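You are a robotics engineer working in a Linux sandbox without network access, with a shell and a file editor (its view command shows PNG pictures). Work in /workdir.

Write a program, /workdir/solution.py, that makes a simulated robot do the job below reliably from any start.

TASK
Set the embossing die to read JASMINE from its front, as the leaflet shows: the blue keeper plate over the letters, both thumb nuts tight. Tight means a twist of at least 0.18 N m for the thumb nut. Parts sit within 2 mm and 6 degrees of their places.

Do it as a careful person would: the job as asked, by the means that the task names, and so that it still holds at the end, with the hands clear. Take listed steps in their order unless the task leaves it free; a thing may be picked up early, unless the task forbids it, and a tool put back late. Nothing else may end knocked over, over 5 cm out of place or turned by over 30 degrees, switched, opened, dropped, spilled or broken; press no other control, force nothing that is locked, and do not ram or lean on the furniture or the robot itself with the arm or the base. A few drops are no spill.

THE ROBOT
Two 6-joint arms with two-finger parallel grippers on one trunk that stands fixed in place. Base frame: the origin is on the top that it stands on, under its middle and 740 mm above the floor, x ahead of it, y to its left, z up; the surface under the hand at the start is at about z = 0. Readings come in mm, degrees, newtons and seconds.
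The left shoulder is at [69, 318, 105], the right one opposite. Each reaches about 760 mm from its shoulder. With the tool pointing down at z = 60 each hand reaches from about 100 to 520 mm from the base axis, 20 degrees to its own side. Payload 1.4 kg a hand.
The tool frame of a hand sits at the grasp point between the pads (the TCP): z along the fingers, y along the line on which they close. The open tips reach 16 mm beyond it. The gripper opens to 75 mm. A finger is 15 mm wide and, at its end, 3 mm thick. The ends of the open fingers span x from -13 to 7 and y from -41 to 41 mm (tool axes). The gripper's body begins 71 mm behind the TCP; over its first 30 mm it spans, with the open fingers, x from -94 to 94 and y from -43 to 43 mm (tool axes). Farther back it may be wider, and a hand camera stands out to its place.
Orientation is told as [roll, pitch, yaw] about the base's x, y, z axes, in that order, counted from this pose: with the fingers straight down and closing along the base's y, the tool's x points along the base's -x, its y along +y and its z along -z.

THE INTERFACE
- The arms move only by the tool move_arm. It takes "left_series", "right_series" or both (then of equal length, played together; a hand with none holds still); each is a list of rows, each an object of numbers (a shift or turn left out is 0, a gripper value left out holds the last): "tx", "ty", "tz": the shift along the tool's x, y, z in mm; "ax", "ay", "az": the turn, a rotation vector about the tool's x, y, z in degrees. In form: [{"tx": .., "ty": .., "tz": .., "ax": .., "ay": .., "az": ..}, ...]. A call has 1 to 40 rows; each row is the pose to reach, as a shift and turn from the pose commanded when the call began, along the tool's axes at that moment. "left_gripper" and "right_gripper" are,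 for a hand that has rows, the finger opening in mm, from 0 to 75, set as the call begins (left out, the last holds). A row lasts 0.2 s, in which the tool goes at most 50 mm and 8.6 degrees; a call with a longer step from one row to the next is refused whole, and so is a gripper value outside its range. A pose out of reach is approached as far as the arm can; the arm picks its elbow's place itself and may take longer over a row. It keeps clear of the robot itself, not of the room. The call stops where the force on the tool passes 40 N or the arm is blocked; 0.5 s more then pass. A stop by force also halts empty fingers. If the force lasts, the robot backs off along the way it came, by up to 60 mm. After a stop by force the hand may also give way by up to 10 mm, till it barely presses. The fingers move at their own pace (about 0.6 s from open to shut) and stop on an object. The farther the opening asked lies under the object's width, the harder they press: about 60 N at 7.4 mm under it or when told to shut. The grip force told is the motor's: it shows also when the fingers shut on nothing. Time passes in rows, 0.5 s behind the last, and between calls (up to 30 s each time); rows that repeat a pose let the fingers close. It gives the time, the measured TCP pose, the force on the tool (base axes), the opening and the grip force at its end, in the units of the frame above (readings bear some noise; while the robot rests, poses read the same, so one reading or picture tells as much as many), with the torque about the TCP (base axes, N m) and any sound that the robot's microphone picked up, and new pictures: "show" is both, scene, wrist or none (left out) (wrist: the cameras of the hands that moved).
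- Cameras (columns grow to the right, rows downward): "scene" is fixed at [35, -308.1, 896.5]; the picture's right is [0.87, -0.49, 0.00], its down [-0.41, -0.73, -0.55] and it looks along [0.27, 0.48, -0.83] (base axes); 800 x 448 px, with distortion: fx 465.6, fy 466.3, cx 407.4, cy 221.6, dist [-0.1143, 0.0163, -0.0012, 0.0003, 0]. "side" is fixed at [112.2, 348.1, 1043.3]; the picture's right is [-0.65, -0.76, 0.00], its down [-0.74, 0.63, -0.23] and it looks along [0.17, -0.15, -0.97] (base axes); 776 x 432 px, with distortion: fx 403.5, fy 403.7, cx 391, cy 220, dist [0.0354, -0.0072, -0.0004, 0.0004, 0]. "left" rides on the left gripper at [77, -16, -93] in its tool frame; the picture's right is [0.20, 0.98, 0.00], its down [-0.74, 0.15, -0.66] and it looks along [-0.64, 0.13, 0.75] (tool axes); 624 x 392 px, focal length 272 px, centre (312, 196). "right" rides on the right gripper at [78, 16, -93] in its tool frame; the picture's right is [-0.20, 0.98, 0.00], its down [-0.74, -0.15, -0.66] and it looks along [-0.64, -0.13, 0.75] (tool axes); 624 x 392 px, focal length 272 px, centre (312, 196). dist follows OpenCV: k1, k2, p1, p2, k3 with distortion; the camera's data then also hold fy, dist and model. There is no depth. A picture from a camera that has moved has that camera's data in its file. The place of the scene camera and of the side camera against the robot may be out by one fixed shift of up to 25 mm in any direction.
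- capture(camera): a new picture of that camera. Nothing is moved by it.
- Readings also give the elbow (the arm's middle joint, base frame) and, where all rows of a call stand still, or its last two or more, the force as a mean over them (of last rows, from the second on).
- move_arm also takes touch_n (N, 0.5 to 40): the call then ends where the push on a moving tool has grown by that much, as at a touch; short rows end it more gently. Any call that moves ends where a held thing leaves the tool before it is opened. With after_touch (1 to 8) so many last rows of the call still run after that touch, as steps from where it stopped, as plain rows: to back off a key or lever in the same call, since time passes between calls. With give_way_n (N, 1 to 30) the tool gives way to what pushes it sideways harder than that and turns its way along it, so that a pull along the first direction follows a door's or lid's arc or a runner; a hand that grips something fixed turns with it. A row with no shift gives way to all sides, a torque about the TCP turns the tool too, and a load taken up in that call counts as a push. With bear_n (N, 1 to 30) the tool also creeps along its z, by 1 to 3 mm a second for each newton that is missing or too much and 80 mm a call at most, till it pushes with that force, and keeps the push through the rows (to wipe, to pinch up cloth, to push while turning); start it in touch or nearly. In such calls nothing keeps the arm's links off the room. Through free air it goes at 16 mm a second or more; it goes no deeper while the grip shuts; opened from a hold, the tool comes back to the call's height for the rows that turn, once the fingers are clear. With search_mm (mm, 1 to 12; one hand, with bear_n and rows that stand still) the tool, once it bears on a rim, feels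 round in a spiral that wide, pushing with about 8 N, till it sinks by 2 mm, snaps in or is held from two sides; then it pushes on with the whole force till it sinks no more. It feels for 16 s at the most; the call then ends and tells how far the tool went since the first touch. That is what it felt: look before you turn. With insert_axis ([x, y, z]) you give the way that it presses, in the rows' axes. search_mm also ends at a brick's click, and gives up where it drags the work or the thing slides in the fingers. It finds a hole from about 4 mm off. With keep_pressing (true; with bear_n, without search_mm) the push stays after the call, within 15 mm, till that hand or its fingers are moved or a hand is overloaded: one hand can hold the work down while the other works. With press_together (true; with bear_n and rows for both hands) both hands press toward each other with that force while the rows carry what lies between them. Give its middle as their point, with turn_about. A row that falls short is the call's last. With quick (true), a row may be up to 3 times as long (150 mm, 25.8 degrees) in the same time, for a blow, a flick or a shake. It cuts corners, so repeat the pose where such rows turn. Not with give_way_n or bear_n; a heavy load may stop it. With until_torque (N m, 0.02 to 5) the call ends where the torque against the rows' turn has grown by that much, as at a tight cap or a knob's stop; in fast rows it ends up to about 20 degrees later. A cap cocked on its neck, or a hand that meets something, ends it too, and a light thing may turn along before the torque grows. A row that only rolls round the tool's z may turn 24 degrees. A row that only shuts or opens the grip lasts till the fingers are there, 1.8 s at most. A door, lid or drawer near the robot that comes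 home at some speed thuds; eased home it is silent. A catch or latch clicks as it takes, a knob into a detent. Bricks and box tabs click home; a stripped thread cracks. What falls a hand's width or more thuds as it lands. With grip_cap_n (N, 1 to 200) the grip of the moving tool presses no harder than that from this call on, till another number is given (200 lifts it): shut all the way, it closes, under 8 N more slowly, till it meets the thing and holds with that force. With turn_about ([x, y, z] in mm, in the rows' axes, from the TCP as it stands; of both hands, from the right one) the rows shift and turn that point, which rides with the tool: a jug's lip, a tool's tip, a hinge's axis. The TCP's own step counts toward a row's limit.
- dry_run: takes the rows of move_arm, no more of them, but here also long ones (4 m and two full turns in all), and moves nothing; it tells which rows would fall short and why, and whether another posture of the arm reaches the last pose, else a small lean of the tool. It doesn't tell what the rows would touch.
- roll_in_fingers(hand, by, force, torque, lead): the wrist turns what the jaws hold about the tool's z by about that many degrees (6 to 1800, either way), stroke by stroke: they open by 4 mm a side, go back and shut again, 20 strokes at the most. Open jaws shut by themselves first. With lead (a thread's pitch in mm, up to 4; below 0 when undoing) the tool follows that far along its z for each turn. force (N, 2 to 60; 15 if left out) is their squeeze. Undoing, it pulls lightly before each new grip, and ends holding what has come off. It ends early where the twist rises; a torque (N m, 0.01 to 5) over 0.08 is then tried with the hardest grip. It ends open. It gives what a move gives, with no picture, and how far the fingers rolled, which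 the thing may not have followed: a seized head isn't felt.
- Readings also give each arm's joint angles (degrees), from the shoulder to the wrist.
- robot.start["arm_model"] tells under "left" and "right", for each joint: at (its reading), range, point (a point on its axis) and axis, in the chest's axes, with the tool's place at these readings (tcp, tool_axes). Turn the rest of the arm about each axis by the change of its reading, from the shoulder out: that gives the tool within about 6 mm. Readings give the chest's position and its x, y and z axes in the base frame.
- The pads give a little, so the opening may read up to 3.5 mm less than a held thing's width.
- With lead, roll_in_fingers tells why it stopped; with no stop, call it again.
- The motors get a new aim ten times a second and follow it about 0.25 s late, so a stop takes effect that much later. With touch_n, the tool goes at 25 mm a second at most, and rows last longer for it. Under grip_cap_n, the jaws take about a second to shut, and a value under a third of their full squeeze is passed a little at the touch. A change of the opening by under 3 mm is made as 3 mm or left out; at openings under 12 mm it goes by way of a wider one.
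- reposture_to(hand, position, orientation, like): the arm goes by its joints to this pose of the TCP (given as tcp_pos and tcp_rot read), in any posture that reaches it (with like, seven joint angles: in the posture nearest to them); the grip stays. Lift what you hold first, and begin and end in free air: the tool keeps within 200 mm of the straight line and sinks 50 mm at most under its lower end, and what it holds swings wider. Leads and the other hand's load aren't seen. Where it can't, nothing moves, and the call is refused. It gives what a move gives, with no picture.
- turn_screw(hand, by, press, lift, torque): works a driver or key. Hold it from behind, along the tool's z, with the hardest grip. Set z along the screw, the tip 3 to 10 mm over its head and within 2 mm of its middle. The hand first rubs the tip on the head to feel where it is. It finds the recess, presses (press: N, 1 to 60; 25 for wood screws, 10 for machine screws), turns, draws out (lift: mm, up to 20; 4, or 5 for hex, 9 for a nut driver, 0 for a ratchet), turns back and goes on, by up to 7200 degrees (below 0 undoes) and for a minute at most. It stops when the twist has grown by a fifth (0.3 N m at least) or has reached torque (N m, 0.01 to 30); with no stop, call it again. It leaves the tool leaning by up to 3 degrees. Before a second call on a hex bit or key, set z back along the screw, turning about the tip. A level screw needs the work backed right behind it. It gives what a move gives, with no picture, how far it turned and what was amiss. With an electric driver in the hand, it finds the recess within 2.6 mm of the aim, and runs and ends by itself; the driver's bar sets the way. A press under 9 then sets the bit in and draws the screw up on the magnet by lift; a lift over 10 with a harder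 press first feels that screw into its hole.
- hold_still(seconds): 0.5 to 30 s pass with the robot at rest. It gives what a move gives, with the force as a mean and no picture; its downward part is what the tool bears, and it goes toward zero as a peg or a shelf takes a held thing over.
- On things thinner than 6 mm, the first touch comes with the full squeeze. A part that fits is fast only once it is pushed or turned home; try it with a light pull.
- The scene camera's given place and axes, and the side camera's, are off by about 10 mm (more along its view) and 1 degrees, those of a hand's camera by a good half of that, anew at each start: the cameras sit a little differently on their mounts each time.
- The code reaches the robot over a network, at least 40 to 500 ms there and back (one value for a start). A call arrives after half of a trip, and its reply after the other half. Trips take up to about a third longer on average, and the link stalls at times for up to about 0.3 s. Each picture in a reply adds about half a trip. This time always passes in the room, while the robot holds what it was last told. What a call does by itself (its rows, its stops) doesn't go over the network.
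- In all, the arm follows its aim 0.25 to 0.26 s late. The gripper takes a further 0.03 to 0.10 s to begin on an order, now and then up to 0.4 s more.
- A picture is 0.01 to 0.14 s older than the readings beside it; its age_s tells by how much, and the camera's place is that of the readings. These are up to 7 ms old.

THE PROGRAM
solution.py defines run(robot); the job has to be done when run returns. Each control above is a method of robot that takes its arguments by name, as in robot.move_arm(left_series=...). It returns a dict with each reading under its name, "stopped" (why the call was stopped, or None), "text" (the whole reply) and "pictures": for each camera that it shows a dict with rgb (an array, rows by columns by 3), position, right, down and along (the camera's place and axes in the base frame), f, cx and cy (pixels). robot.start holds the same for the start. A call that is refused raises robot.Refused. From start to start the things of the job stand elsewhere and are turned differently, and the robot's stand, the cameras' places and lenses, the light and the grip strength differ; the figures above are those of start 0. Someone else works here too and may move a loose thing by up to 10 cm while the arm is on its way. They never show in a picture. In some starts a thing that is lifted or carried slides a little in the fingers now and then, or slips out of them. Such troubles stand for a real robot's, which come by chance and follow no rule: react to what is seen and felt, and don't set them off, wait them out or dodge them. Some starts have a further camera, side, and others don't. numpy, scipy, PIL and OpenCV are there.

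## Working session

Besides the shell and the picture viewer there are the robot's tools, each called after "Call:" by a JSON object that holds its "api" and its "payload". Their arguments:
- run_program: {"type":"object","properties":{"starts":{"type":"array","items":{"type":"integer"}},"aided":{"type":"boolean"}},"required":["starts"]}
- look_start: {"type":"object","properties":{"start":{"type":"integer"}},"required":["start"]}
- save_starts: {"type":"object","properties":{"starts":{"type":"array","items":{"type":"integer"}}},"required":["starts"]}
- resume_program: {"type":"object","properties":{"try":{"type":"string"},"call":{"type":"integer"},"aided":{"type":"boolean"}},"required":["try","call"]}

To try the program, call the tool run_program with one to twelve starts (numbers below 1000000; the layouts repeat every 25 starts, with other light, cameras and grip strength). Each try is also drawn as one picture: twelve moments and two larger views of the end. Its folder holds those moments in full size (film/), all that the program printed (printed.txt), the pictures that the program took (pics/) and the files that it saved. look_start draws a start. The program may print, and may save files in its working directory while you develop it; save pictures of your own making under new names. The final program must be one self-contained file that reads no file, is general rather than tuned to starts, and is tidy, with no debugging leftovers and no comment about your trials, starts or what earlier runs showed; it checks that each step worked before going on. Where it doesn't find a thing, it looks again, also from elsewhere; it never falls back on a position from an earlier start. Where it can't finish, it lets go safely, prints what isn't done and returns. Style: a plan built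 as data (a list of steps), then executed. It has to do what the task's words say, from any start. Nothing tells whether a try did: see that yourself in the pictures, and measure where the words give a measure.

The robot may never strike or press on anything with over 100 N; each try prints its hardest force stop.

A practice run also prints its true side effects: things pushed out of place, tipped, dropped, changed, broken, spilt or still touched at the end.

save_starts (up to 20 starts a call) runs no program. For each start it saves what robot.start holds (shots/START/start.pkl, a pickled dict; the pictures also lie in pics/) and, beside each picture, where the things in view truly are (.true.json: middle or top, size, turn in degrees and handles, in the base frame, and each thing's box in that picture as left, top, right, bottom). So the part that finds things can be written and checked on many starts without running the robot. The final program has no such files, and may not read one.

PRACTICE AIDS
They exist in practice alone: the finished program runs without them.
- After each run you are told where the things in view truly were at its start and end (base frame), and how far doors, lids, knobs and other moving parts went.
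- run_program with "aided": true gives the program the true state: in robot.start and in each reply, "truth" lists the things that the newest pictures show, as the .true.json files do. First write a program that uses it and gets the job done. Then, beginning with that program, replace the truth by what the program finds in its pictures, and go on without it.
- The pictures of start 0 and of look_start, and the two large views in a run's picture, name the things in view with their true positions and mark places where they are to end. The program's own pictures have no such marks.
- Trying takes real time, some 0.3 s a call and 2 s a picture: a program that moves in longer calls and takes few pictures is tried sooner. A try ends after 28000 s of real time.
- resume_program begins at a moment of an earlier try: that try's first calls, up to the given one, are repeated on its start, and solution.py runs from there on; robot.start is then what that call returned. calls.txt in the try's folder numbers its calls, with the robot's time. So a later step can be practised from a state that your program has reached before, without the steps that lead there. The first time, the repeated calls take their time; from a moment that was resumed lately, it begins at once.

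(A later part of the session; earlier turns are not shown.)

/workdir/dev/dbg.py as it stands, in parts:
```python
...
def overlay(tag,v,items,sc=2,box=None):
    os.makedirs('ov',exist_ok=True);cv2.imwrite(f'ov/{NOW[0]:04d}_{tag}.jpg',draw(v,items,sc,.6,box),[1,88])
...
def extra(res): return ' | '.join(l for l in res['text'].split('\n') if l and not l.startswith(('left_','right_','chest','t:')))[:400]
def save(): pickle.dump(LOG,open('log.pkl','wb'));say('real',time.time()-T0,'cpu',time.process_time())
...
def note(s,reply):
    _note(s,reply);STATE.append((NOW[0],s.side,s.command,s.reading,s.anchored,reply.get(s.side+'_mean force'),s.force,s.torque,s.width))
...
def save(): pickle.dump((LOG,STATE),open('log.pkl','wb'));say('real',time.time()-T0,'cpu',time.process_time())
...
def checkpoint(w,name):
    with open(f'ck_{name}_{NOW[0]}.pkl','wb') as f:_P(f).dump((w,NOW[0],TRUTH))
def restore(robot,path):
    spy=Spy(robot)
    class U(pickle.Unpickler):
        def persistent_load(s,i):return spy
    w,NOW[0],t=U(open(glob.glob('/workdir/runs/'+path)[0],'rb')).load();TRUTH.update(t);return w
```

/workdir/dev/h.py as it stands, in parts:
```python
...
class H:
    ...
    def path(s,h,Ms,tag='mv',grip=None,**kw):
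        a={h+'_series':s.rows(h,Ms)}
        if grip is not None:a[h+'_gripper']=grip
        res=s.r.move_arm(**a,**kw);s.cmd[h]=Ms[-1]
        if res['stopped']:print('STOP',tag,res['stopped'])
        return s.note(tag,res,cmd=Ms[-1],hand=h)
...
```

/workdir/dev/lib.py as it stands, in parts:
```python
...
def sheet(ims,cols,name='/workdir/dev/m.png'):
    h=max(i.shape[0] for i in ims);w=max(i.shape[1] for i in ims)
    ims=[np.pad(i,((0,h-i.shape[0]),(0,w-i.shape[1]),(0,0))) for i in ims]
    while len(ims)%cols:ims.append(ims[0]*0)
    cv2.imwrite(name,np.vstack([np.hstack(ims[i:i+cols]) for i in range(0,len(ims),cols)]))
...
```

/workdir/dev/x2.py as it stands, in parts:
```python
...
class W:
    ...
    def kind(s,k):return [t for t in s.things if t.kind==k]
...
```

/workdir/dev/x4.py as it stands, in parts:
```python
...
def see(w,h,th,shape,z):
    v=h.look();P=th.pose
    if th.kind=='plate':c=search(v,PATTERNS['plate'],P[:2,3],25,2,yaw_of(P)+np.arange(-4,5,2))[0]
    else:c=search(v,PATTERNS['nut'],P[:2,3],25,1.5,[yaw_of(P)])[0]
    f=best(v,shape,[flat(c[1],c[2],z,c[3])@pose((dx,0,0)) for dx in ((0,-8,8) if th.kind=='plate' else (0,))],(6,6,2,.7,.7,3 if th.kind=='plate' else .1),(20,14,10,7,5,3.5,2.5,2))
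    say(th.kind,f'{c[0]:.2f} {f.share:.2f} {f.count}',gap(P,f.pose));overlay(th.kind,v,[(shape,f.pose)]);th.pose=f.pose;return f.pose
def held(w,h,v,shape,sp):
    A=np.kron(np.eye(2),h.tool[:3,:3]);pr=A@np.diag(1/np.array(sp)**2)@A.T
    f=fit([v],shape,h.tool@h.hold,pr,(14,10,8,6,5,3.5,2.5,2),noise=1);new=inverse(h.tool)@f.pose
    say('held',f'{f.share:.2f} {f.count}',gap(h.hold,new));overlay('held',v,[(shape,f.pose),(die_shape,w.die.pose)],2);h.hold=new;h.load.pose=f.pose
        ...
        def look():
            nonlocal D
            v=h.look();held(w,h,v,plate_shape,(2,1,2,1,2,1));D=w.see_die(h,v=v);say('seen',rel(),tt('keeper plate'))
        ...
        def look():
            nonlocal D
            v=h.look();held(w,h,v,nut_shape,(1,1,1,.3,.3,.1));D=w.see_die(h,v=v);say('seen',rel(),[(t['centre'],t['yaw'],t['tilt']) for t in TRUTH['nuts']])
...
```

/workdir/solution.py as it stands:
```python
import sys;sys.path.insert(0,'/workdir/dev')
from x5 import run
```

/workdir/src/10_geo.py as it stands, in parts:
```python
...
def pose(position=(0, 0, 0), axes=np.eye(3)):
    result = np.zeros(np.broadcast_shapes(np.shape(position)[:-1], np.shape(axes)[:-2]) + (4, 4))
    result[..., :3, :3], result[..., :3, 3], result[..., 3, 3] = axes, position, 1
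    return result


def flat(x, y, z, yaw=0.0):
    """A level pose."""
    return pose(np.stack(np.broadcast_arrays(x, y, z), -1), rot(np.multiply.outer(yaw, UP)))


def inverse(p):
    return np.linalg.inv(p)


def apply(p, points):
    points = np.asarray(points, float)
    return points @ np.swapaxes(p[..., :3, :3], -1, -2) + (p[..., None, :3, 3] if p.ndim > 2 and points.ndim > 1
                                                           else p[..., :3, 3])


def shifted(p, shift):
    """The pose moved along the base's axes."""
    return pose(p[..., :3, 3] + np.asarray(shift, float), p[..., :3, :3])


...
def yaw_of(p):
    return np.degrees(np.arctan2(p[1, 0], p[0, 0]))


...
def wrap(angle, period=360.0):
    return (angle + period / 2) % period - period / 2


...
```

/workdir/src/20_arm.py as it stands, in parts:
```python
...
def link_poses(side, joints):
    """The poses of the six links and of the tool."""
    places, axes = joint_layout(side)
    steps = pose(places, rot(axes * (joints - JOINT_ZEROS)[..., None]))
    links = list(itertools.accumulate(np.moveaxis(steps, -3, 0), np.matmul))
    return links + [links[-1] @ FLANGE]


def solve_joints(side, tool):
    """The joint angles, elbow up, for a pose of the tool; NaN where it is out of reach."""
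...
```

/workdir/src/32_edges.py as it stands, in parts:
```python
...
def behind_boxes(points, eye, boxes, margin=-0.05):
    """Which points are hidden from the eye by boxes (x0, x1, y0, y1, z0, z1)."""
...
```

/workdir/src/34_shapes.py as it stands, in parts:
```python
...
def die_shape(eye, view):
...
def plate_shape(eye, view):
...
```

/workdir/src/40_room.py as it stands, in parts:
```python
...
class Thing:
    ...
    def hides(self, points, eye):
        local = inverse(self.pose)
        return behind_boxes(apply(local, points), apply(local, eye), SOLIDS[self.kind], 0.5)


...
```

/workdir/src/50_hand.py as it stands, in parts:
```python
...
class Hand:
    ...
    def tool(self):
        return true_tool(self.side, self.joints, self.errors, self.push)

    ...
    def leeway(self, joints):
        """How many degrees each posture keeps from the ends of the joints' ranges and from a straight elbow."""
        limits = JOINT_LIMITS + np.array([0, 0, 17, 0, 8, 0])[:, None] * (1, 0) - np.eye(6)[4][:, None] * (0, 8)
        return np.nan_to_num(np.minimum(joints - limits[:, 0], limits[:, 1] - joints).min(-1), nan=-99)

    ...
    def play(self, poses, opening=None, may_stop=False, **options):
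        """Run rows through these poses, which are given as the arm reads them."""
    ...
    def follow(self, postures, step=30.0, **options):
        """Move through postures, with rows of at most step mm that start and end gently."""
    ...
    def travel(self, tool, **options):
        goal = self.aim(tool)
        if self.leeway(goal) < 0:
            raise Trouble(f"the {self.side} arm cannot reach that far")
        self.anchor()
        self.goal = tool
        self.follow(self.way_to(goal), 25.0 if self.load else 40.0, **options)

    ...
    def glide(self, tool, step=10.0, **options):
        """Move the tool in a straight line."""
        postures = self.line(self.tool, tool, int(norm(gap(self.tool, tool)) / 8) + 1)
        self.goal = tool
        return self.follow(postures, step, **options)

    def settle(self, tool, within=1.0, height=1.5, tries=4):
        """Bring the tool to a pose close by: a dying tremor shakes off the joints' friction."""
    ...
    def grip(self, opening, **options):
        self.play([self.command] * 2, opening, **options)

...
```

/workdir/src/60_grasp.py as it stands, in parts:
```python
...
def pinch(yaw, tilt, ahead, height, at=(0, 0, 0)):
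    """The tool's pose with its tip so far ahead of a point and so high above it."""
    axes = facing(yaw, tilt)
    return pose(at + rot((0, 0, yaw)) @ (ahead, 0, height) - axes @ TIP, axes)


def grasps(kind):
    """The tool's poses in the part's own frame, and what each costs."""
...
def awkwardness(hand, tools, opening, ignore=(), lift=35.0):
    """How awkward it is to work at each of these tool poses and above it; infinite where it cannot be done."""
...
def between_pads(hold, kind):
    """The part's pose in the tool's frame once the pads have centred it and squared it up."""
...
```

Call:
{"api": "resume_program", "payload": {"try": "013_start0", "call": 39, "aided": true}}

```text
start 0: the program ran to its end; ended at 77 s after 4 calls; force stops 0; side effects: none; picture: runs/016_start0/film.png
truly, at the start (base frame, mm): letter j block middle [351.0, 364.0, 19.0], turned -72.0 degrees; letter a block middle [336.0, 410.0, 19.0], turned -72.0 degrees; letter s block middle [404.0, 382.0, 19.0], turned -72.0 degrees; letter m block middle [359.0, 519.0, 19.0], turned -72.0 degrees; letter i block middle [389.0, 427.0, 19.0], turned -72.0 degrees; letter n block middle [291.0, 547.0, 19.0], turned -72.0 degrees; letter e block middle [306.0, 501.0, 19.0], turned -72.0 degrees; keeper plate middle [468.0, -146.0, 18.0], turned -100.0 degrees; thumb nut middle [362.0, -86.0, 9.0], turned 113.0 degrees; thumb nut middle [191.0, -146.0, 9.0], turned 150.0 degrees; letter t block middle [344.0, 564.0, 19.0], turned -72.0 degrees; plate rest middle [468.0, -146.0, 7.0], turned -100.0 degrees; letter o block middle [321.0, 456.0, 19.0], turned -72.0 degrees; letter tray middle [348.0, 464.0, 7.0], turned -72.0 degrees; letter l block middle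 [374.0, 473.0, 19.0], turned -72.0 degrees
truly, at the end (base frame, mm): letter j block middle [351.0, 364.0, 19.0], turned -72.0 degrees; letter a block middle [336.0, 410.0, 19.0], turned -72.0 degrees; letter s block middle [404.0, 382.0, 19.0], turned -72.0 degrees; letter m block middle [359.0, 519.0, 19.0], turned -72.0 degrees; letter i block middle [389.0, 427.0, 19.0], turned -72.0 degrees; letter n block middle [291.0, 547.0, 19.0], turned -72.0 degrees; letter e block middle [306.0, 501.0, 19.0], turned -72.0 degrees; keeper plate middle [309.0, 129.0, 36.0], turned -90.0 degrees; thumb nut middle [362.0, -86.0, 9.0], turned 113.0 degrees; thumb nut middle [191.0, -146.0, 9.0], turned 150.0 degrees; leaflet middle [679.0, 97.0, 133.0], turned -91.0 degrees; letter o block middle [321.0, 456.0, 19.0], turned -72.0 degrees; letter tray middle [348.0, 464.0, 7.0], turned -72.0 degrees; letter l block middle [374.0, 473.0, 19.0], turned -72.0 degrees; letter t block middle [344.0, 564.0, 19.0], turned -72.0 degrees; plate rest middle [468.0, -146.0, 7.0], turned -100.0 degrees
```

```bash
cd /workdir; cat runs/016_start0/out.txt; rm dev/m.png; python3 - <<'E'
import sys;sys.path.insert(0,'dev')
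from lib import *
ims=[]
for f in sorted(glob.glob('runs/016_start0/pics/*right.png'))[1:]:
    im=cv2.imread(f)[::-1,::-1]
    ims.append(cv2.resize(im,None,fx=1.6,fy=1.6,interpolation=cv2.INTER_CUBIC))
sheet(ims,1)
E
```

```text
[39|0s] 23.996070084555363
[41|74s] -99.0
[41|74s] the right arm cannot reach that far
[41|74s] 35.85867282268595
[43|77s] -99.0
[43|77s] the right arm cannot reach that far
[43|77s] real 4.757311582565308 cpu 0.45310842
```

View /workdir/dev/m.png

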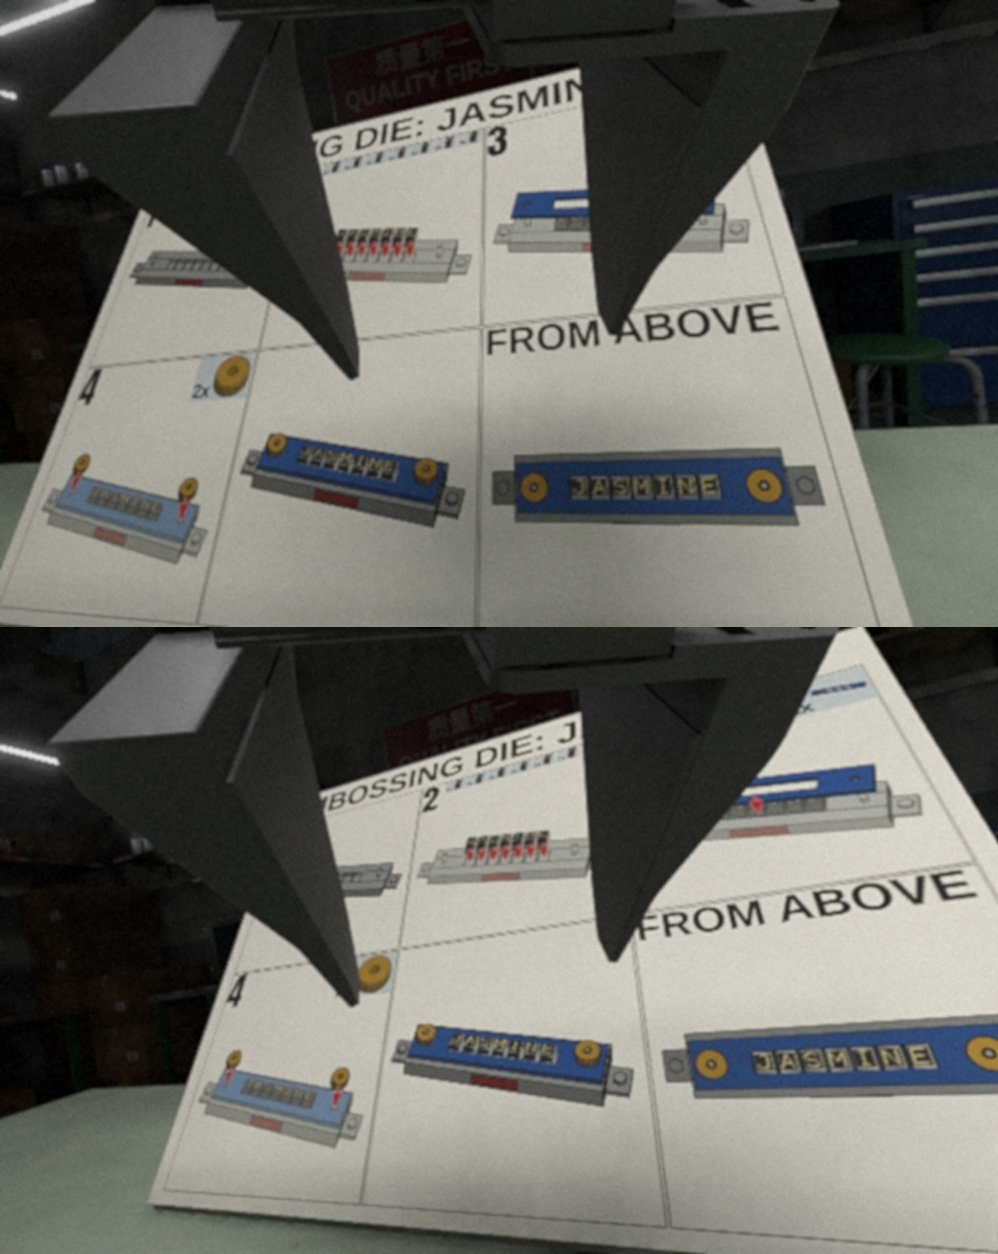

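```bash
cd /workdir; cat > dev/x5.py <<'E'
from x4 import *
def run(robot):
    w=restore(robot,'013_start0/ck_plate_39.pkl');h=w.R;D=w.die.pose
    try:
        p=w.kind('plate')[0];p.pose=D@pose((0,0,8))
        T=shifted(h.tool,-40*UP);T[2,3]=(p.pose@pinch(180,24,0,3))[2,3]
        h.glide(T,opening=66);h.settle(T,1,1.5,2);h.grip(0);h.look();say(h.width,tt('keeper plate'));z0=h.tool[2,3]
        C=h.command
        for amp,down in ((2,3),(4,4),(6,6),(8,8)):
            a=np.linspace(0,6*np.pi,30)
            h.play([shifted(C,(amp*np.cos(t),amp*np.sin(t),-down)) for t in a]+[shifted(C,(0,0,-down))]);h.look();say(amp,down,h.tool[2,3]-z0,h.force,tt('keeper plate'))
        h.grip(62);h.glide(shifted(h.tool,45*UP));h.look();say(tt('keeper plate'))
    finally:save()
E
```

```text
(no output)
```

Call:
{"api": "resume_program", "payload": {"try": "013_start0", "call": 39, "aided": true}}

```text
start 0: the program ran to its end; ended at 117 s after 16 calls; force stops 0; side effects: none; picture: runs/017_start0/film.png
truly, at the start (base frame, mm): letter j block middle [351.0, 364.0, 19.0], turned -72.0 degrees; letter a block middle [336.0, 410.0, 19.0], turned -72.0 degrees; letter s block middle [404.0, 382.0, 19.0], turned -72.0 degrees; letter m block middle [359.0, 519.0, 19.0], turned -72.0 degrees; letter i block middle [389.0, 427.0, 19.0], turned -72.0 degrees; letter n block middle [291.0, 547.0, 19.0], turned -72.0 degrees; letter e block middle [306.0, 501.0, 19.0], turned -72.0 degrees; keeper plate middle [468.0, -146.0, 18.0], turned -100.0 degrees; thumb nut middle [362.0, -86.0, 9.0], turned 113.0 degrees; thumb nut middle [191.0, -146.0, 9.0], turned 150.0 degrees; letter t block middle [344.0, 564.0, 19.0], turned -72.0 degrees;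 plate rest middle [468.0, -146.0, 7.0], turned -100.0 degrees; letter o block middle [321.0, 456.0, 19.0], turned -72.0 degrees; letter tray middle [348.0, 464.0, 7.0], turned -72.0 degrees; letter l block middle [374.0, 473.0, 19.0], turned -72.0 degrees
truly, at the end (base frame, mm): letter j block middle [351.0, 364.0, 19.0], turned -72.0 degrees; letter a block middle [336.0, 410.0, 19.0], turned -72.0 degrees; letter s block middle [404.0, 382.0, 19.0], turned -72.0 degrees; letter m block middle [359.0, 519.0, 19.0], turned -72.0 degrees; letter i block middle [389.0, 427.0, 19.0], turned -72.0 degrees; letter n block middle [291.0, 547.0, 19.0], turned -72.0 degrees; letter e block middle [306.0, 501.0, 19.0], turned -72.0 degrees; keeper plate middle [310.0, 129.0, 28.0], turned -90.0 degrees; thumb nut middle [362.0, -86.0, 9.0], turned 113.0 degrees; thumb nut middle [191.0, -146.0, 9.0], turned 150.0 degrees; letter o block middle [321.0, 456.0, 19.0], turned -72.0 degrees; letter tray middle [348.0, 464.0, 7.0], turned -72.0 degrees; letter l block middle [374.0, 473.0, 19.0], turned -72.0 degrees; letter t block middle [344.0, 564.0, 19.0], turned -72.0 degrees; plate rest middle [468.0, -146.0, 7.0], turned -100.0 degrees; leaflet middle [679.0, 97.0, 133.0], turned -91.0 degrees
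```

```bash
cd /workdir; cat runs/017_start0/out.txt
```

```text
[44|81s] 47.1 ([310.0, 129.0, 36.0], -90.0, 1, [32.0, 40.0])
[46|89s] 2 3 -6.667227946661768 [-1.2 -3.3 -0.2] ([310.0, 129.0, 29.0], -90.0, 1, [24.0, 34.0])
[48|97s] 4 4 -6.7951362198805185 [ 0.1 -0.5 -0.4] ([310.0, 129.0, 29.0], -90.0, 0, [24.0, 34.0])
[50|105s] 6 6 -7.406262608847079 [1.  1.  0.9] ([310.0, 130.0, 29.0], -90.0, 0, [24.0, 33.0])
[52|112s] 8 8 -7.753358281366815 [1.8 2.8 2.2] ([310.0, 129.0, 28.0], -90.0, 0, [24.0, 32.0])
[55|116s] ([310.0, 129.0, 28.0], -90.0, 0, [24.0, 32.0])
[55|116s] real 44.63340210914612 cpu 0.575889133
```

```bash
cd /workdir
cat > dev/x5.py <<'E'
from x4 import *
def closed_shape(eye,view):
    S=die_shape(eye,view);S=S[~behind_boxes(S[:,:3],eye,PLATE_BOXES,.3)]
    return np.vstack([S,plate_shape(eye,view)])
def see_closed(w,h,v):
    P=w.die.pose;hid=lambda p,e:np.any([t.hides(p,e) for t in w.kind('nut')],0)
    f=fit([v],closed_shape,P,(3,3,3,1,1,1),(10,7,5,3.5,2.5,2),hid);say('die',f'{f.share:.2f} {f.count}',gap(P,f.pose));overlay('die',v,[(closed_shape,f.pose)],2);return f.pose
def nuts():return [(t['centre'],t['yaw'],t['tilt']) for t in TRUTH['nuts'] if t['centre'][2]>12]
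def run(robot):
    w=restore(robot,'013_start0/ck_plate_39.pkl');h=w.R;D=w.die.pose;NOW[0]=55
    h.note(robot.start);h.command=h.reading;h.anchored=False
    try:
        n=min(w.kind('nut'),key=lambda t:-t.pose[0,3]);seats=flat(106,0,8,np.arange(0,360,15))
        Gs,cs=grasps('nut');Gs=Gs[cs==0];a=awkwardness(h,n.pose@Gs,44,[n]);G=Gs[np.argmin(a)];b=awkwardness(h,shifted(w.die.pose@seats@G,18*UP),36,[n]);seat=seats[np.argmin(b)]
        h.travel(shifted(n.pose@G,35*UP),opening=46);P=see(w,h,n,nut_shape,0);h.glide(P@G);h.settle(P@G,1.5,2,2);P=see(w,h,n,nut_shape,0)
        h.grip(0);say('width',h.width);h.load,h.hold=n,between_pads(inverse(h.tool)@P,'nut')
        h.glide(shifted(h.tool,40*UP),8);held(w,h,h.look(),nut_shape,(2,2,2,.5,.5,.1))
        h.travel(shifted(D@seat@inverse(h.hold),42*UP))
        rel=lambda:gap(np.eye(4),inverse(D)@h.tool@h.hold@inverse(seat))
        def look():
            nonlocal D
            v=h.look();held(w,h,v,nut_shape,(1,1,1,.3,.3,.1));D=see_closed(w,h,v);say('seen',(h.tool@h.hold)[:3,3]-apply(D,(106,0,8)),nuts())
        look();T=shifted(D@seat@inverse(h.hold),32*UP);h.settle(T,.5,3,3);look();w.seat=seat;checkpoint(w,'nuthover')
        for k in range(4):
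            h.play([shifted(h.command,-z*UP) for z in np.linspace(2,6,3)]);say('peck',h.force);look()
        checkpoint(w,'nut')
    finally:save()
E
```

```text
(no output)
```

Call:
{"api": "resume_program", "payload": {"try": "017_start0", "call": 55, "aided": true}}

```text
start 0: the program ran to its end; ended at 158 s after 24 calls; force stops 0; side effects: die nut is still touched; picture: runs/018_start0/film.png
truly, at the start (base frame, mm): letter j block middle [351.0, 364.0, 19.0], turned -72.0 degrees; letter a block middle [336.0, 410.0, 19.0], turned -72.0 degrees; letter s block middle [404.0, 382.0, 19.0], turned -72.0 degrees; letter m block middle [359.0, 519.0, 19.0], turned -72.0 degrees; letter i block middle [389.0, 427.0, 19.0], turned -72.0 degrees; letter n block middle [291.0, 547.0, 19.0], turned -72.0 degrees; letter e block middle [306.0, 501.0, 19.0], turned -72.0 degrees; keeper plate middle [468.0, -146.0, 18.0], turned -100.0 degrees; thumb nut middle [362.0, -86.0, 9.0], turned 113.0 degrees; thumb nut middle [191.0, -146.0, 9.0], turned 150.0 degrees; letter t block middle [344.0, 564.0, 19.0], turned -72.0 degrees; plate rest middle [468.0, -146.0, 7.0], turned -100.0 degrees; letter o block middle [321.0, 456.0, 19.0], turned -72.0 degrees; letter tray middle [348.0, 464.0, 7.0], turned -72.0 degrees; letter l block middle [374.0, 473.0, 19.0], turned -72.0 degrees
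truly, at the end (base frame, mm): letter j block middle [351.0, 364.0, 19.0], turned -72.0 degrees; letter a block middle [336.0, 410.0, 19.0], turned -72.0 degrees; letter s block middle [404.0, 382.0, 19.0], turned -72.0 degrees; letter m block middle [359.0, 519.0, 19.0], turned -72.0 degrees; letter i block middle [389.0, 427.0, 19.0], turned -72.0 degrees; letter n block middle [291.0, 547.0, 19.0], turned -72.0 degrees; letter e block middle [306.0, 501.0, 19.0], turned -72.0 degrees; keeper plate middle [310.0, 129.0, 28.0], turned -90.0 degrees; thumb nut middle [312.0, 25.0, 60.0], turned 151.0 degrees; thumb nut middle [191.0, -146.0, 9.0], turned 150.0 degrees; letter o block middle [321.0, 456.0, 19.0], turned -72.0 degrees; letter tray middle [348.0, 464.0, 7.0], turned -72.0 degrees; letter l block middle [374.0, 473.0, 19.0], turned -72.0 degrees; letter t block middle [344.0, 564.0, 19.0], turned -72.0 degrees; plate rest middle [468.0, -146.0, 7.0], turned -100.0 degrees; leaflet middle [679.0, 97.0, 133.0], turned -91.0 degrees
```

```bash
cd /workdir; cat runs/018_start0/out.txt; ls runs/018_start0; tail -3 runs/018_start0/calls.txt
```

```text
[58|121s] nut 0.99 0.73 57 [ 3.56  1.84 -3.45 -0.64 -0.07  0.  ]
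[62|130s] nut 0.90 0.73 57 [-0.68  1.12  0.44 -0.28 -0.46  0.  ]
[63|132s] width 27.5
[65|134s] held 0.62 30 [-0.46 -0.23  0.77 -0.    0.1   0.  ]
[67|138s] held 0.65 31 [-0.17  0.1   0.23  0.01  0.04 -0.  ]
[67|138s] die 0.61 528 [-1.51 -1.16 -0.95 -0.28 -3.79  0.33]
[67|138s] seen [-0.32 -1.2  43.18] [([312.0, 21.0, 87.0], 150.0, 1)]
[71|149s] held 0.81 38 [ 0.16 -0.18 -0.23  0.    0.03  0.  ]
[71|149s] die 0.62 526 [-0.32 -1.6  -0.67 -0.38 -3.62  0.14]
[71|149s] seen [-0.2   0.4  32.35] [([311.0, 23.0, 76.0], 151.0, 2)]
[72|150s] peck [ 0.1 -0.2  0.4]
[73|151s] held 0.85 40 [ 0.18  0.04 -0.24  0.    0.04 -0.  ]
[73|151s] die 0.64 535 [-1.76 -0.95 -0.96 -0.46 -3.67  0.26]
[73|151s] seen [ 0.88  1.86 30.06] [([312.0, 25.0, 74.0], 151.0, 3)]
[74|152s] peck [-0.5 -0.3  0.3]
[75|153s] held 0.91 43 [ 0.13 -0.06 -0.28 -0.01  0.04  0.  ]
[75|153s] die 0.63 518 [-1.55 -1.17 -1.01 -0.47 -3.42  0.26]
[75|153s] seen [ 1.04  1.98 24.76] [([312.0, 25.0, 68.0], 151.0, 3)]
[76|155s] peck [-0.2  0.7  0.3]
[77|156s] held 0.94 44 [ 0.11  0.07 -0.12 -0.    0.05  0.  ]
[77|156s] die 0.64 523 [-0.68 -1.43 -1.29 -0.37 -3.29  0.11]
[77|156s] seen [ 0.9   1.29 20.04] [([312.0, 24.0, 63.0], 151.0, 3)]
[78|157s] peck [0.9 2.1 3.8]
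[79|158s] held 0.94 44 [ 0.25  0.   -0.28 -0.    0.04  0.  ]
[79|158s] die 0.61 492 [-0.49 -1.6  -1.51 -0.36 -2.93  0.1 ]
[79|158s] seen [ 1.72  2.08 17.87] [([312.0, 25.0, 60.0], 151.0, 3)]
[79|158s] real 83.34144115447998 cpu 1.9911548
calls.txt
ck_nut_79.pkl
ck_nuthover_71.pkl
film
film.png
log.pkl
out.txt
ov
pics
printed.txt
solution.py
77 155.6 s move_arm
78 157.1 s move_arm
79 158.0 s move_arm
```

```bash
cd /workdir; cat > dev/x6.py <<'E'
from x5 import *
def spiral(h,T,r0,r1,n=36,per=12,dith=1.0):
    t=np.arange(n);r=np.linspace(r0,r1,n);a=2*np.pi*t/per
    Q=h.aim(shifted(T,np.c_[r*np.cos(a),r*np.sin(a),0*r]))+dith*FRICTION*((-1)**t)[:,None]
    h.play(link_poses(h.side,np.vstack([Q,h.aim(T)]))[-1])
def run(robot):
    w=restore(robot,'018_start0/ck_nut_79.pkl');h=w.R;D=w.die.pose;seat=w.seat
    try:
        def look():
            nonlocal D
            v=h.look();held(w,h,v,nut_shape,(1,1,1,.3,.3,.1));D=see_closed(w,h,v);say('seen',(h.tool@h.hold)[:3,3]-apply(D,(106,0,8)),h.force,nuts())
        look();T=shifted(D@seat@inverse(h.hold),15*UP)
        for r0,r1 in((0,2),(2,4),(4,6)):
            spiral(h,T,r0,r1);look()
        checkpoint(w,'on')
        h.grip(40);h.look();say('let go',nuts())
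        h.glide(shifted(h.tool,30*UP));h.look();say(nuts())
    finally:save()
E
sed -i 's/x5/x6/' solution.py
```

```text
(no output)
```

Call:
{"api": "resume_program", "payload": {"try": "018_start0", "call": 79, "aided": true}}

```text
start 0: the program ran to its end; ended at 192 s after 11 calls; force stops 0; side effects: none; picture: runs/019_start0/film.png
truly, at the start (base frame, mm): letter j block middle [351.0, 364.0, 19.0], turned -72.0 degrees; letter a block middle [336.0, 410.0, 19.0], turned -72.0 degrees; letter s block middle [404.0, 382.0, 19.0], turned -72.0 degrees; letter m block middle [359.0, 519.0, 19.0], turned -72.0 degrees; letter i block middle [389.0, 427.0, 19.0], turned -72.0 degrees; letter n block middle [291.0, 547.0, 19.0], turned -72.0 degrees; letter e block middle [306.0, 501.0, 19.0], turned -72.0 degrees; keeper plate middle [468.0, -146.0, 18.0], turned -100.0 degrees; thumb nut middle [362.0, -86.0, 9.0], turned 113.0 degrees; thumb nut middle [191.0, -146.0, 9.0], turned 150.0 degrees; letter t block middle [344.0, 564.0, 19.0], turned -72.0 degrees; plate rest middle [468.0, -146.0, 7.0], turned -100.0 degrees; letter o block middle [321.0, 456.0, 19.0], turned -72.0 degrees; letter tray middle [348.0, 464.0, 7.0], turned -72.0 degrees; letter l block middle [374.0, 473.0, 19.0], turned -72.0 degrees
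truly, at the end (base frame, mm): letter j block middle [351.0, 364.0, 19.0], turned -72.0 degrees; letter a block middle [336.0, 410.0, 19.0], turned -72.0 degrees; letter s block middle [404.0, 382.0, 19.0], turned -72.0 degrees; letter m block middle [359.0, 519.0, 19.0], turned -72.0 degrees; letter i block middle [389.0, 427.0, 19.0], turned -72.0 degrees; letter n block middle [291.0, 547.0, 19.0], turned -72.0 degrees; letter e block middle [306.0, 501.0, 19.0], turned -72.0 degrees; keeper plate middle [310.0, 129.0, 28.0], turned -90.0 degrees; thumb nut middle [310.0, 24.0, 49.0], turned 151.0 degrees; thumb nut middle [191.0, -146.0, 9.0], turned 150.0 degrees; letter o block middle [321.0, 456.0, 19.0], turned -72.0 degrees; letter tray middle [348.0, 464.0, 7.0], turned -72.0 degrees; letter l block middle [374.0, 473.0, 19.0], turned -72.0 degrees; letter t block middle [344.0, 564.0, 19.0], turned -72.0 degrees; plate rest middle [468.0, -146.0, 7.0], turned -100.0 degrees; leaflet middle [679.0, 97.0, 133.0], turned -91.0 degrees
```

```bash
cd /workdir; grep -v -e held -e '] die' runs/019_start0/out.txt; ls runs/019_start0
```

```text
[80|159s] seen [ 1.97  2.   18.2 ] [0.4 0.9 3.7] [([312.0, 25.0, 60.0], 151.0, 3)]
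[82|168s] seen [-0.42 -0.08 11.22] [ 0.3  0.8 -1.2] [([310.0, 23.0, 53.0], 151.0, 1)]
[84|177s] seen [-0.12  0.05 14.28] [-1.5 -3.1 -1. ] [([310.0, 23.0, 56.0], 151.0, 1)]
[86|186s] seen [-0.07 -0.   13.91] [-1.2 -3.  -1.7] [([310.0, 23.0, 56.0], 151.0, 1)]
[88|189s] let go [([310.0, 24.0, 49.0], 151.0, 0)]
[90|191s] [([310.0, 24.0, 49.0], 151.0, 0)]
[90|191s] real 77.30467510223389 cpu 1.406389466
calls.txt
ck_on_86.pkl
film
film.png
log.pkl
out.txt
ov
pics
printed.txt
solution.py
```

```bash
cd /workdir
cat > dev/x7.py <<'E'
from x6 import *
def run(robot):
    w=restore(robot,'019_start0/ck_on_86.pkl');h=w.R;D=w.die.pose;seat=w.seat
    try:
        h.grip(38);G=h.hold;h.load=None
        T=shifted(D@seat@inverse(G),7*UP);h.glide(T);h.settle(T,1,1.5,2);h.look();say(h.joints,nuts());checkpoint(w,'ready')
        for k in range(9):
            r=h.robot.roll_in_fingers(hand='right',by=360,force=10,torque=.25,lead=1.25);h.command=None;h.note(r);say(extra(r),h.joints,h.tool[:3,3],h.width,h.torque)
            h.command=h.reading;h.look();say(nuts())
            if r['stopped']:break
    finally:save()
E
sed -i 's/x6/x7/' solution.py
```

```text
(no output)
```

Call:
{"api": "resume_program", "payload": {"try": "019_start0", "call": 86, "aided": true}}

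```text
start 0: the program ran to its end; ended at 235 s after 7 calls; force stops 0; side effects: die nut is still touched; picture: runs/020_start0/film.png
truly, at the start (base frame, mm): letter j block middle [351.0, 364.0, 19.0], turned -72.0 degrees; letter a block middle [336.0, 410.0, 19.0], turned -72.0 degrees; letter s block middle [404.0, 382.0, 19.0], turned -72.0 degrees; letter m block middle [359.0, 519.0, 19.0], turned -72.0 degrees; letter i block middle [389.0, 427.0, 19.0], turned -72.0 degrees; letter n block middle [291.0, 547.0, 19.0], turned -72.0 degrees; letter e block middle [306.0, 501.0, 19.0], turned -72.0 degrees; keeper plate middle [468.0, -146.0, 18.0], turned -100.0 degrees; thumb nut middle [362.0, -86.0, 9.0], turned 113.0 degrees; thumb nut middle [191.0, -146.0, 9.0], turned 150.0 degrees; letter t block middle [344.0, 564.0, 19.0], turned -72.0 degrees; plate rest middle [468.0, -146.0, 7.0], turned -100.0 degrees; letter o block middle [321.0, 456.0, 19.0], turned -72.0 degrees; letter tray middle [348.0, 464.0, 7.0], turned -72.0 degrees; letter l block middle [374.0, 473.0, 19.0], turned -72.0 degrees
truly, at the end (base frame, mm): letter j block middle [351.0, 364.0, 19.0], turned -72.0 degrees; letter a block middle [336.0, 410.0, 19.0], turned -72.0 degrees; letter s block middle [404.0, 382.0, 19.0], turned -72.0 degrees; letter m block middle [359.0, 519.0, 19.0], turned -72.0 degrees; letter i block middle [389.0, 427.0, 19.0], turned -72.0 degrees; letter n block middle [291.0, 547.0, 19.0], turned -72.0 degrees; letter e block middle [306.0, 501.0, 19.0], turned -72.0 degrees; keeper plate middle [310.0, 129.0, 28.0], turned -90.0 degrees; thumb nut middle [310.0, 24.0, 48.0], turned -74.0 degrees; thumb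 nut middle [191.0, -146.0, 9.0], turned 150.0 degrees; letter o block middle [321.0, 456.0, 19.0], turned -72.0 degrees; letter tray middle [348.0, 464.0, 7.0], turned -72.0 degrees; letter l block middle [374.0, 473.0, 19.0], turned -72.0 degrees; plate rest middle [468.0, -146.0, 7.0], turned -100.0 degrees; letter t block middle [344.0, 564.0, 19.0], turned -72.0 degrees; leaflet middle [679.0, 97.0, 133.0], turned -91.0 degrees
```

```bash
cd /workdir; cat runs/020_start0/out.txt; ls runs/020_start0
```

```text
[91|196s] [  57.07   29.32   81.63   70.1    89.4  -108.74] [([310.0, 24.0, 49.0], 151.0, 0)]
[92|234s] STOPPED roll_in_fingers the arm has no room for the strokes
[92|234s] fingers rolled: 227.0 | strokes: 5 | stopped: the arm has no room for the strokes [45.81 32.76 79.4  68.95 89.53 88.3 ] [313.57  24.36  47.55] 28.6 [ 0.07 -0.06  0.05]
[93|235s] [([310.0, 24.0, 48.0], -74.0, 0)]
[93|235s] real 69.2833502292633 cpu 0.568973278
calls.txt
ck_ready_91.pkl
film
film.png
log.pkl
out.txt
pics
printed.txt
solution.py
```

```bash
cd /workdir
cat > dev/x7.py <<'E'
from x6 import *
def arc(h,S,G,a,b,step=5):
    return h.aim(S@flat(0,0,0,np.linspace(a,b,int(abs(b-a)/step)+2))@G)
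def run(robot):
    w=restore(robot,'020_start0/ck_ready_91.pkl');h=w.R;D=w.die.pose
    try:
        G=pinch(0,0,-2,6.5);z=16.;S=lambda:D@pose((106,0,z))
        ys=np.arange(-180,360,5.);Q=h.aim(S()@flat(0,0,0,ys)@G);say(np.c_[ys,Q[:,5],h.leeway(Q)][::6].T)
        mid=ys[np.nanargmin(np.abs(Q[:,5]))];a,b=mid+90,mid-90
        for k in range(16):
            h.follow(np.vstack([h.joints,h.aim(S()@flat(0,0,0,a)@G)]) if k==0 else arc(h,S(),G,now,a))
            h.grip(26);g=(h.width,h.reply['right_grip_force'])
            st=h.follow(arc(h,S(),G,a,b),may_stop=True,until_torque=.25);now=wrap(yaw_of(inverse(S())@h.tool@inverse(G))-mid)+mid
            say(k,g,st,now-a,h.torque,h.force,gap(S()@flat(0,0,0,now)@G,h.tool),h.reply.get('sound'),extra(h.reply))
            if st:break
            h.grip(42);z-=.62
            if k%3==0:h.look();say(nuts())
        h.look();say(nuts());w.st=(S(),G,now);checkpoint(w,'seated')
    finally:save()
E
```

```text
(no output)
```

Call:
{"api": "resume_program", "payload": {"try": "020_start0", "call": 91, "aided": true}}

```text
start 0: the program ran to its end; ended at 433 s after 71 calls; force stops 0; side effects: none; picture: runs/021_start0/film.png
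truly, at the start (base frame, mm): letter j block middle [351.0, 364.0, 19.0], turned -72.0 degrees; letter a block middle [336.0, 410.0, 19.0], turned -72.0 degrees; letter s block middle [404.0, 382.0, 19.0], turned -72.0 degrees; letter m block middle [359.0, 519.0, 19.0], turned -72.0 degrees; letter i block middle [389.0, 427.0, 19.0], turned -72.0 degrees; letter n block middle [291.0, 547.0, 19.0], turned -72.0 degrees; letter e block middle [306.0, 501.0, 19.0], turned -72.0 degrees; keeper plate middle [468.0, -146.0, 18.0], turned -100.0 degrees; thumb nut middle [362.0, -86.0, 9.0], turned 113.0 degrees; thumb nut middle [191.0, -146.0, 9.0], turned 150.0 degrees; letter t block middle [344.0, 564.0, 19.0], turned -72.0 degrees; plate rest middle [468.0, -146.0, 7.0], turned -100.0 degrees; letter o block middle [321.0, 456.0, 19.0], turned -72.0 degrees; letter tray middle [348.0, 464.0, 7.0], turned -72.0 degrees; letter l block middle [374.0, 473.0, 19.0], turned -72.0 degrees
truly, at the end (base frame, mm): letter j block middle [351.0, 364.0, 19.0], turned -72.0 degrees; letter a block middle [336.0, 410.0, 19.0], turned -72.0 degrees; letter s block middle [404.0, 382.0, 19.0], turned -72.0 degrees; letter m block middle [359.0, 519.0, 19.0], turned -72.0 degrees; letter i block middle [389.0, 427.0, 19.0], turned -72.0 degrees; letter n block middle [291.0, 547.0, 19.0], turned -72.0 degrees; letter e block middle [306.0, 501.0, 19.0], turned -72.0 degrees; keeper plate middle [310.0, 129.0, 28.0], turned -90.0 degrees; thumb nut middle [310.0, 24.0, 41.0], turned 147.0 degrees; thumb nut middle [191.0, -146.0, 9.0], turned 150.0 degrees; letter o block middle [321.0, 456.0, 19.0], turned -72.0 degrees; letter tray middle [348.0, 464.0, 7.0], turned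 -72.0 degrees; letter l block middle [374.0, 473.0, 19.0], turned -72.0 degrees; letter t block middle [344.0, 564.0, 19.0], turned -72.0 degrees; plate rest middle [468.0, -146.0, 7.0], turned -100.0 degrees; leaflet middle [679.0, 97.0, 133.0], turned -91.0 degrees
```

```bash
cd /workdir; cut -c1-330 runs/021_start0/out.txt; ls runs/021_start0
```

```text
[91|0s] [[-180.   -150.   -120.    -90.    -60.    -30.      0.     30.     60.     90.    120.    150.    180.    210.    240.    270.    300.    330.  ]
 [ -35.47  -63.7   -93.16 -124.19 -156.69  170.05  137.17  105.59   75.6    47.01   19.32   -7.98  -35.47  -63.7   -93.16 -124.19 -156.69  170.05]
 [  10.6    13.68   16.84   -6.19  -38.69  -52.05  -19.17   12.41   14.54   11.37    9.08    8.75   10.6    13.68   16.84   -6.19  -38.69  -52.05]]
[94|205s] 0 (28.2, 18.2) None -179.26407577366533 [-0.04  0.11  0.08] [4.5 4.7 2.4] [-2.77 -0.57 -0.24 -0.39  0.46  0.  ] None right joints allow a turn about the tool's z of: [30.0, -210.0]
[96|208s] [([310.0, 24.0, 48.0], -24.0, 0)]
[99|220s] 1 (28.2, 12.6) None -178.77854347597804 [-0.01  0.02  0.08] [2.5 3.6 0.5] [-2.57 -0.79 -5.84 -0.53  0.7   0.  ] None right joints allow a turn about the tool's z of: [30.0, -210.0]
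[103|234s] 2 (28.2, 12.6) None -179.07554303698697 [ 0.19 -0.19  0.05] [1.  2.8 0. ] [-2.2  -0.93 -5.96 -1.04  0.94  0.  ] None right joints allow a turn about the tool's z of: [30.0, -210.0]
[107|248s] 3 (28.2, 12.3) None -179.15434748973962 [-0.01  0.01  0.04] [3.5 3.6 0.3] [-2.15 -0.78 -5.8  -0.85  0.49 -0.  ] None right joints allow a turn about the tool's z of: [30.0, -210.0]
[109|250s] [([310.0, 24.0, 46.0], 157.0, 0)]
[112|263s] 4 (28.2, 11.2) None -179.1208477707059 [-0.04 -0.01  0.08] [ 3.9  5.2 -0.2] [-1.65 -1.2  -5.2  -0.63  0.79  0.  ] None right joints allow a turn about the tool's z of: [30.0, -210.0]
[116|278s] 5 (28.2, 11.8) None -178.9391215880285 [ 0.07 -0.12  0.1 ] [ 2.6  2.  -0.5] [-2.6  -0.82 -5.78 -1.03  0.62 -0.  ] None right joints allow a turn about the tool's z of: [30.0, -210.0]
[120|292s] 6 (28.2, 12.2) None -178.82709118761505 [-0.01 -0.01  0.03] [3.2 2.9 0.1] [-3.35  0.07 -5.76 -0.61  0.61  0.  ] None right joints allow a turn about the tool's z of: [30.0, -210.0]
[122|294s] [([310.0, 24.0, 44.0], -22.0, 0)]
[125|306s] 7 (28.2, 12.5) None -178.62683085335414 [-0.03 -0.01  0.04] [4.8 4.2 1.6] [-3.37 -0.21 -5.95 -0.97  0.87  0.  ] None right joints allow a turn about the tool's z of: [30.0, -210.0]
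[129|320s] 8 (28.2, 12.4) None -178.86697925914376 [-0.02 -0.05  0.06] [2.1 3.  0.1] [-2.24 -1.05 -5.33 -0.79  0.58 -0.  ] None right joints allow a turn about the tool's z of: [30.0, -210.0]
[133|334s] 9 (28.2, 11.8) None -178.8302929922023 [ 0.03 -0.04  0.05] [2.9 2.9 0.1] [-3.17 -0.15 -6.12 -1.05  0.94  0.  ] None right joints allow a turn about the tool's z of: [30.0, -210.0]
[135|336s] [([310.0, 24.0, 42.0], 158.0, 0)]
[138|349s] 10 (28.2, 11.8) None -178.71977419127245 [ 0.14 -0.08  0.07] [1.8 2.3 0.8] [-3.89  0.15 -5.88 -0.97  1.03  0.  ] None right joints allow a turn about the tool's z of: [30.0, -210.0]
[142|363s] 11 (28.2, 12.5) None -178.75216931651917 [ 0.09 -0.16  0.05] [1.7 2.5 0.4] [-3.   -0.38 -5.73 -0.81  0.91  0.  ] None right joints allow a turn about the tool's z of: [30.0, -210.0]
[146|380s] 12 (28.2, 12.6) None -178.8311588062272 [ 0.11 -0.14  0.04] [1.8 1.6 1. ] [ 0.27 -3.19 -3.93 -1.13  0.02 -0.01] None right joints allow a turn about the tool's z of: [30.0, -210.0]
[148|382s] [([310.0, 24.0, 41.0], 148.0, 0)]
[151|398s] 13 (28.4, 16.9) None -178.90058708085724 [ 0.17 -0.04  0.16] [ 0.6  0.1 -0.2] [-0.07 -2.81 -2.93 -1.02 -0.19 -0.  ] None right joints allow a turn about the tool's z of: [30.0, -210.0]
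[155|414s] 14 (28.4, 17.2) None -178.65427533664925 [ 0.1  -0.08  0.13] [3.  2.6 2.1] [ 0.39 -2.9  -2.55 -0.67 -0.09 -0.  ] None right joints allow a turn about the tool's z of: [30.0, -210.0]
[159|430s] 15 (28.6, 18.1) None -178.86263637321724 [ 0.11 -0.09  0.15] [ 2.2  2.3 -0.3] [ 0.44 -3.14 -3.03 -0.74 -0.03 -0.  ] None right joints allow a turn about the tool's z of: [30.0, -210.0]
[161|432s] [([310.0, 24.0, 41.0], 147.0, 0)]
[162|433s] [([310.0, 24.0, 41.0], 147.0, 0)]
[162|433s] real 236.19575238227844 cpu 1.001434398
calls.txt
ck_seated_162.pkl
film
film.png
log.pkl
out.txt
pics
printed.txt
solution.py
```

```bash
cd /workdir
cat > dev/x8.py <<'E'
from x7 import *
def run(robot):
    w=restore(robot,'021_start0/ck_seated_162.pkl');h=w.R;D=w.die.pose;S,G,now=w.st
    try:
        S=D@pose((106,0,11));a=now+120
        h.follow(arc(h,S,G,now,a));h.settle(S@flat(0,0,0,a)@G,1,1,2)
        h.grip(0);h.look();say(h.width,h.reply['right_grip_force'],nuts());c=a
        for d in (1,1,1,1,1,2,2,2,3,3,5,5,10,10,20,20):
            h.play(link_poses(h.side,arc(h,S,G,c,c-d,1.5)[1:])[-1]);c-=d;h.look()
            say(c-a,wrap(yaw_of(inverse(S)@h.tool@inverse(G))-a),h.torque,solve_joints(h.side,h.command)-h.joints,h.width,h.reply['right_grip_force'],nuts(),h.reply.get('sound'))
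        h.grip(42);h.glide(shifted(h.tool,30*UP));h.look();say(nuts(),h.reply.keys())
    finally:save()
E
sed -i 's/x7/x8/' solution.py
```

```text
(no output)
```

Call:
{"api": "resume_program", "payload": {"try": "021_start0", "call": 162, "aided": true}}

```text
start 0: the program ran to its end; ended at 486 s after 39 calls; force stops 0; side effects: none; picture: runs/022_start0/film.png
truly, at the start (base frame, mm): letter j block middle [351.0, 364.0, 19.0], turned -72.0 degrees; letter a block middle [336.0, 410.0, 19.0], turned -72.0 degrees; letter s block middle [404.0, 382.0, 19.0], turned -72.0 degrees; letter m block middle [359.0, 519.0, 19.0], turned -72.0 degrees; letter i block middle [389.0, 427.0, 19.0], turned -72.0 degrees; letter n block middle [291.0, 547.0, 19.0], turned -72.0 degrees; letter e block middle [306.0, 501.0, 19.0], turned -72.0 degrees; keeper plate middle [468.0, -146.0, 18.0], turned -100.0 degrees; thumb nut middle [362.0, -86.0, 9.0], turned 113.0 degrees; thumb nut middle [191.0, -146.0, 9.0], turned 150.0 degrees; letter t block middle [344.0, 564.0, 19.0], turned -72.0 degrees; plate rest middle [468.0, -146.0, 7.0], turned -100.0 degrees; letter o block middle [321.0, 456.0, 19.0], turned -72.0 degrees; letter tray middle [348.0, 464.0, 7.0], turned -72.0 degrees; letter l block middle [374.0, 473.0, 19.0], turned -72.0 degrees
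truly, at the end (base frame, mm): letter j block middle [351.0, 364.0, 19.0], turned -72.0 degrees; letter a block middle [336.0, 410.0, 19.0], turned -72.0 degrees; letter s block middle [404.0, 382.0, 19.0], turned -72.0 degrees; letter m block middle [359.0, 519.0, 19.0], turned -72.0 degrees; letter i block middle [389.0, 427.0, 19.0], turned -72.0 degrees; letter n block middle [291.0, 547.0, 19.0], turned -72.0 degrees; letter e block middle [306.0, 501.0, 19.0], turned -72.0 degrees; keeper plate middle [310.0, 129.0, 28.0], turned -90.0 degrees; thumb nut middle [310.0, 24.0, 41.0], turned 135.0 degrees; thumb nut middle [191.0, -146.0, 9.0], turned 150.0 degrees; letter o block middle [321.0, 456.0, 19.0], turned -72.0 degrees; letter tray middle [348.0, 464.0, 7.0], turned -72.0 degrees; letter l block middle [374.0, 473.0, 19.0], turned -72.0 degrees; letter t block middle [344.0, 564.0, 19.0], turned -72.0 degrees; plate rest middle [468.0, -146.0, 7.0], turned -100.0 degrees; leaflet middle [679.0, 97.0, 133.0], turned -91.0 degrees
```

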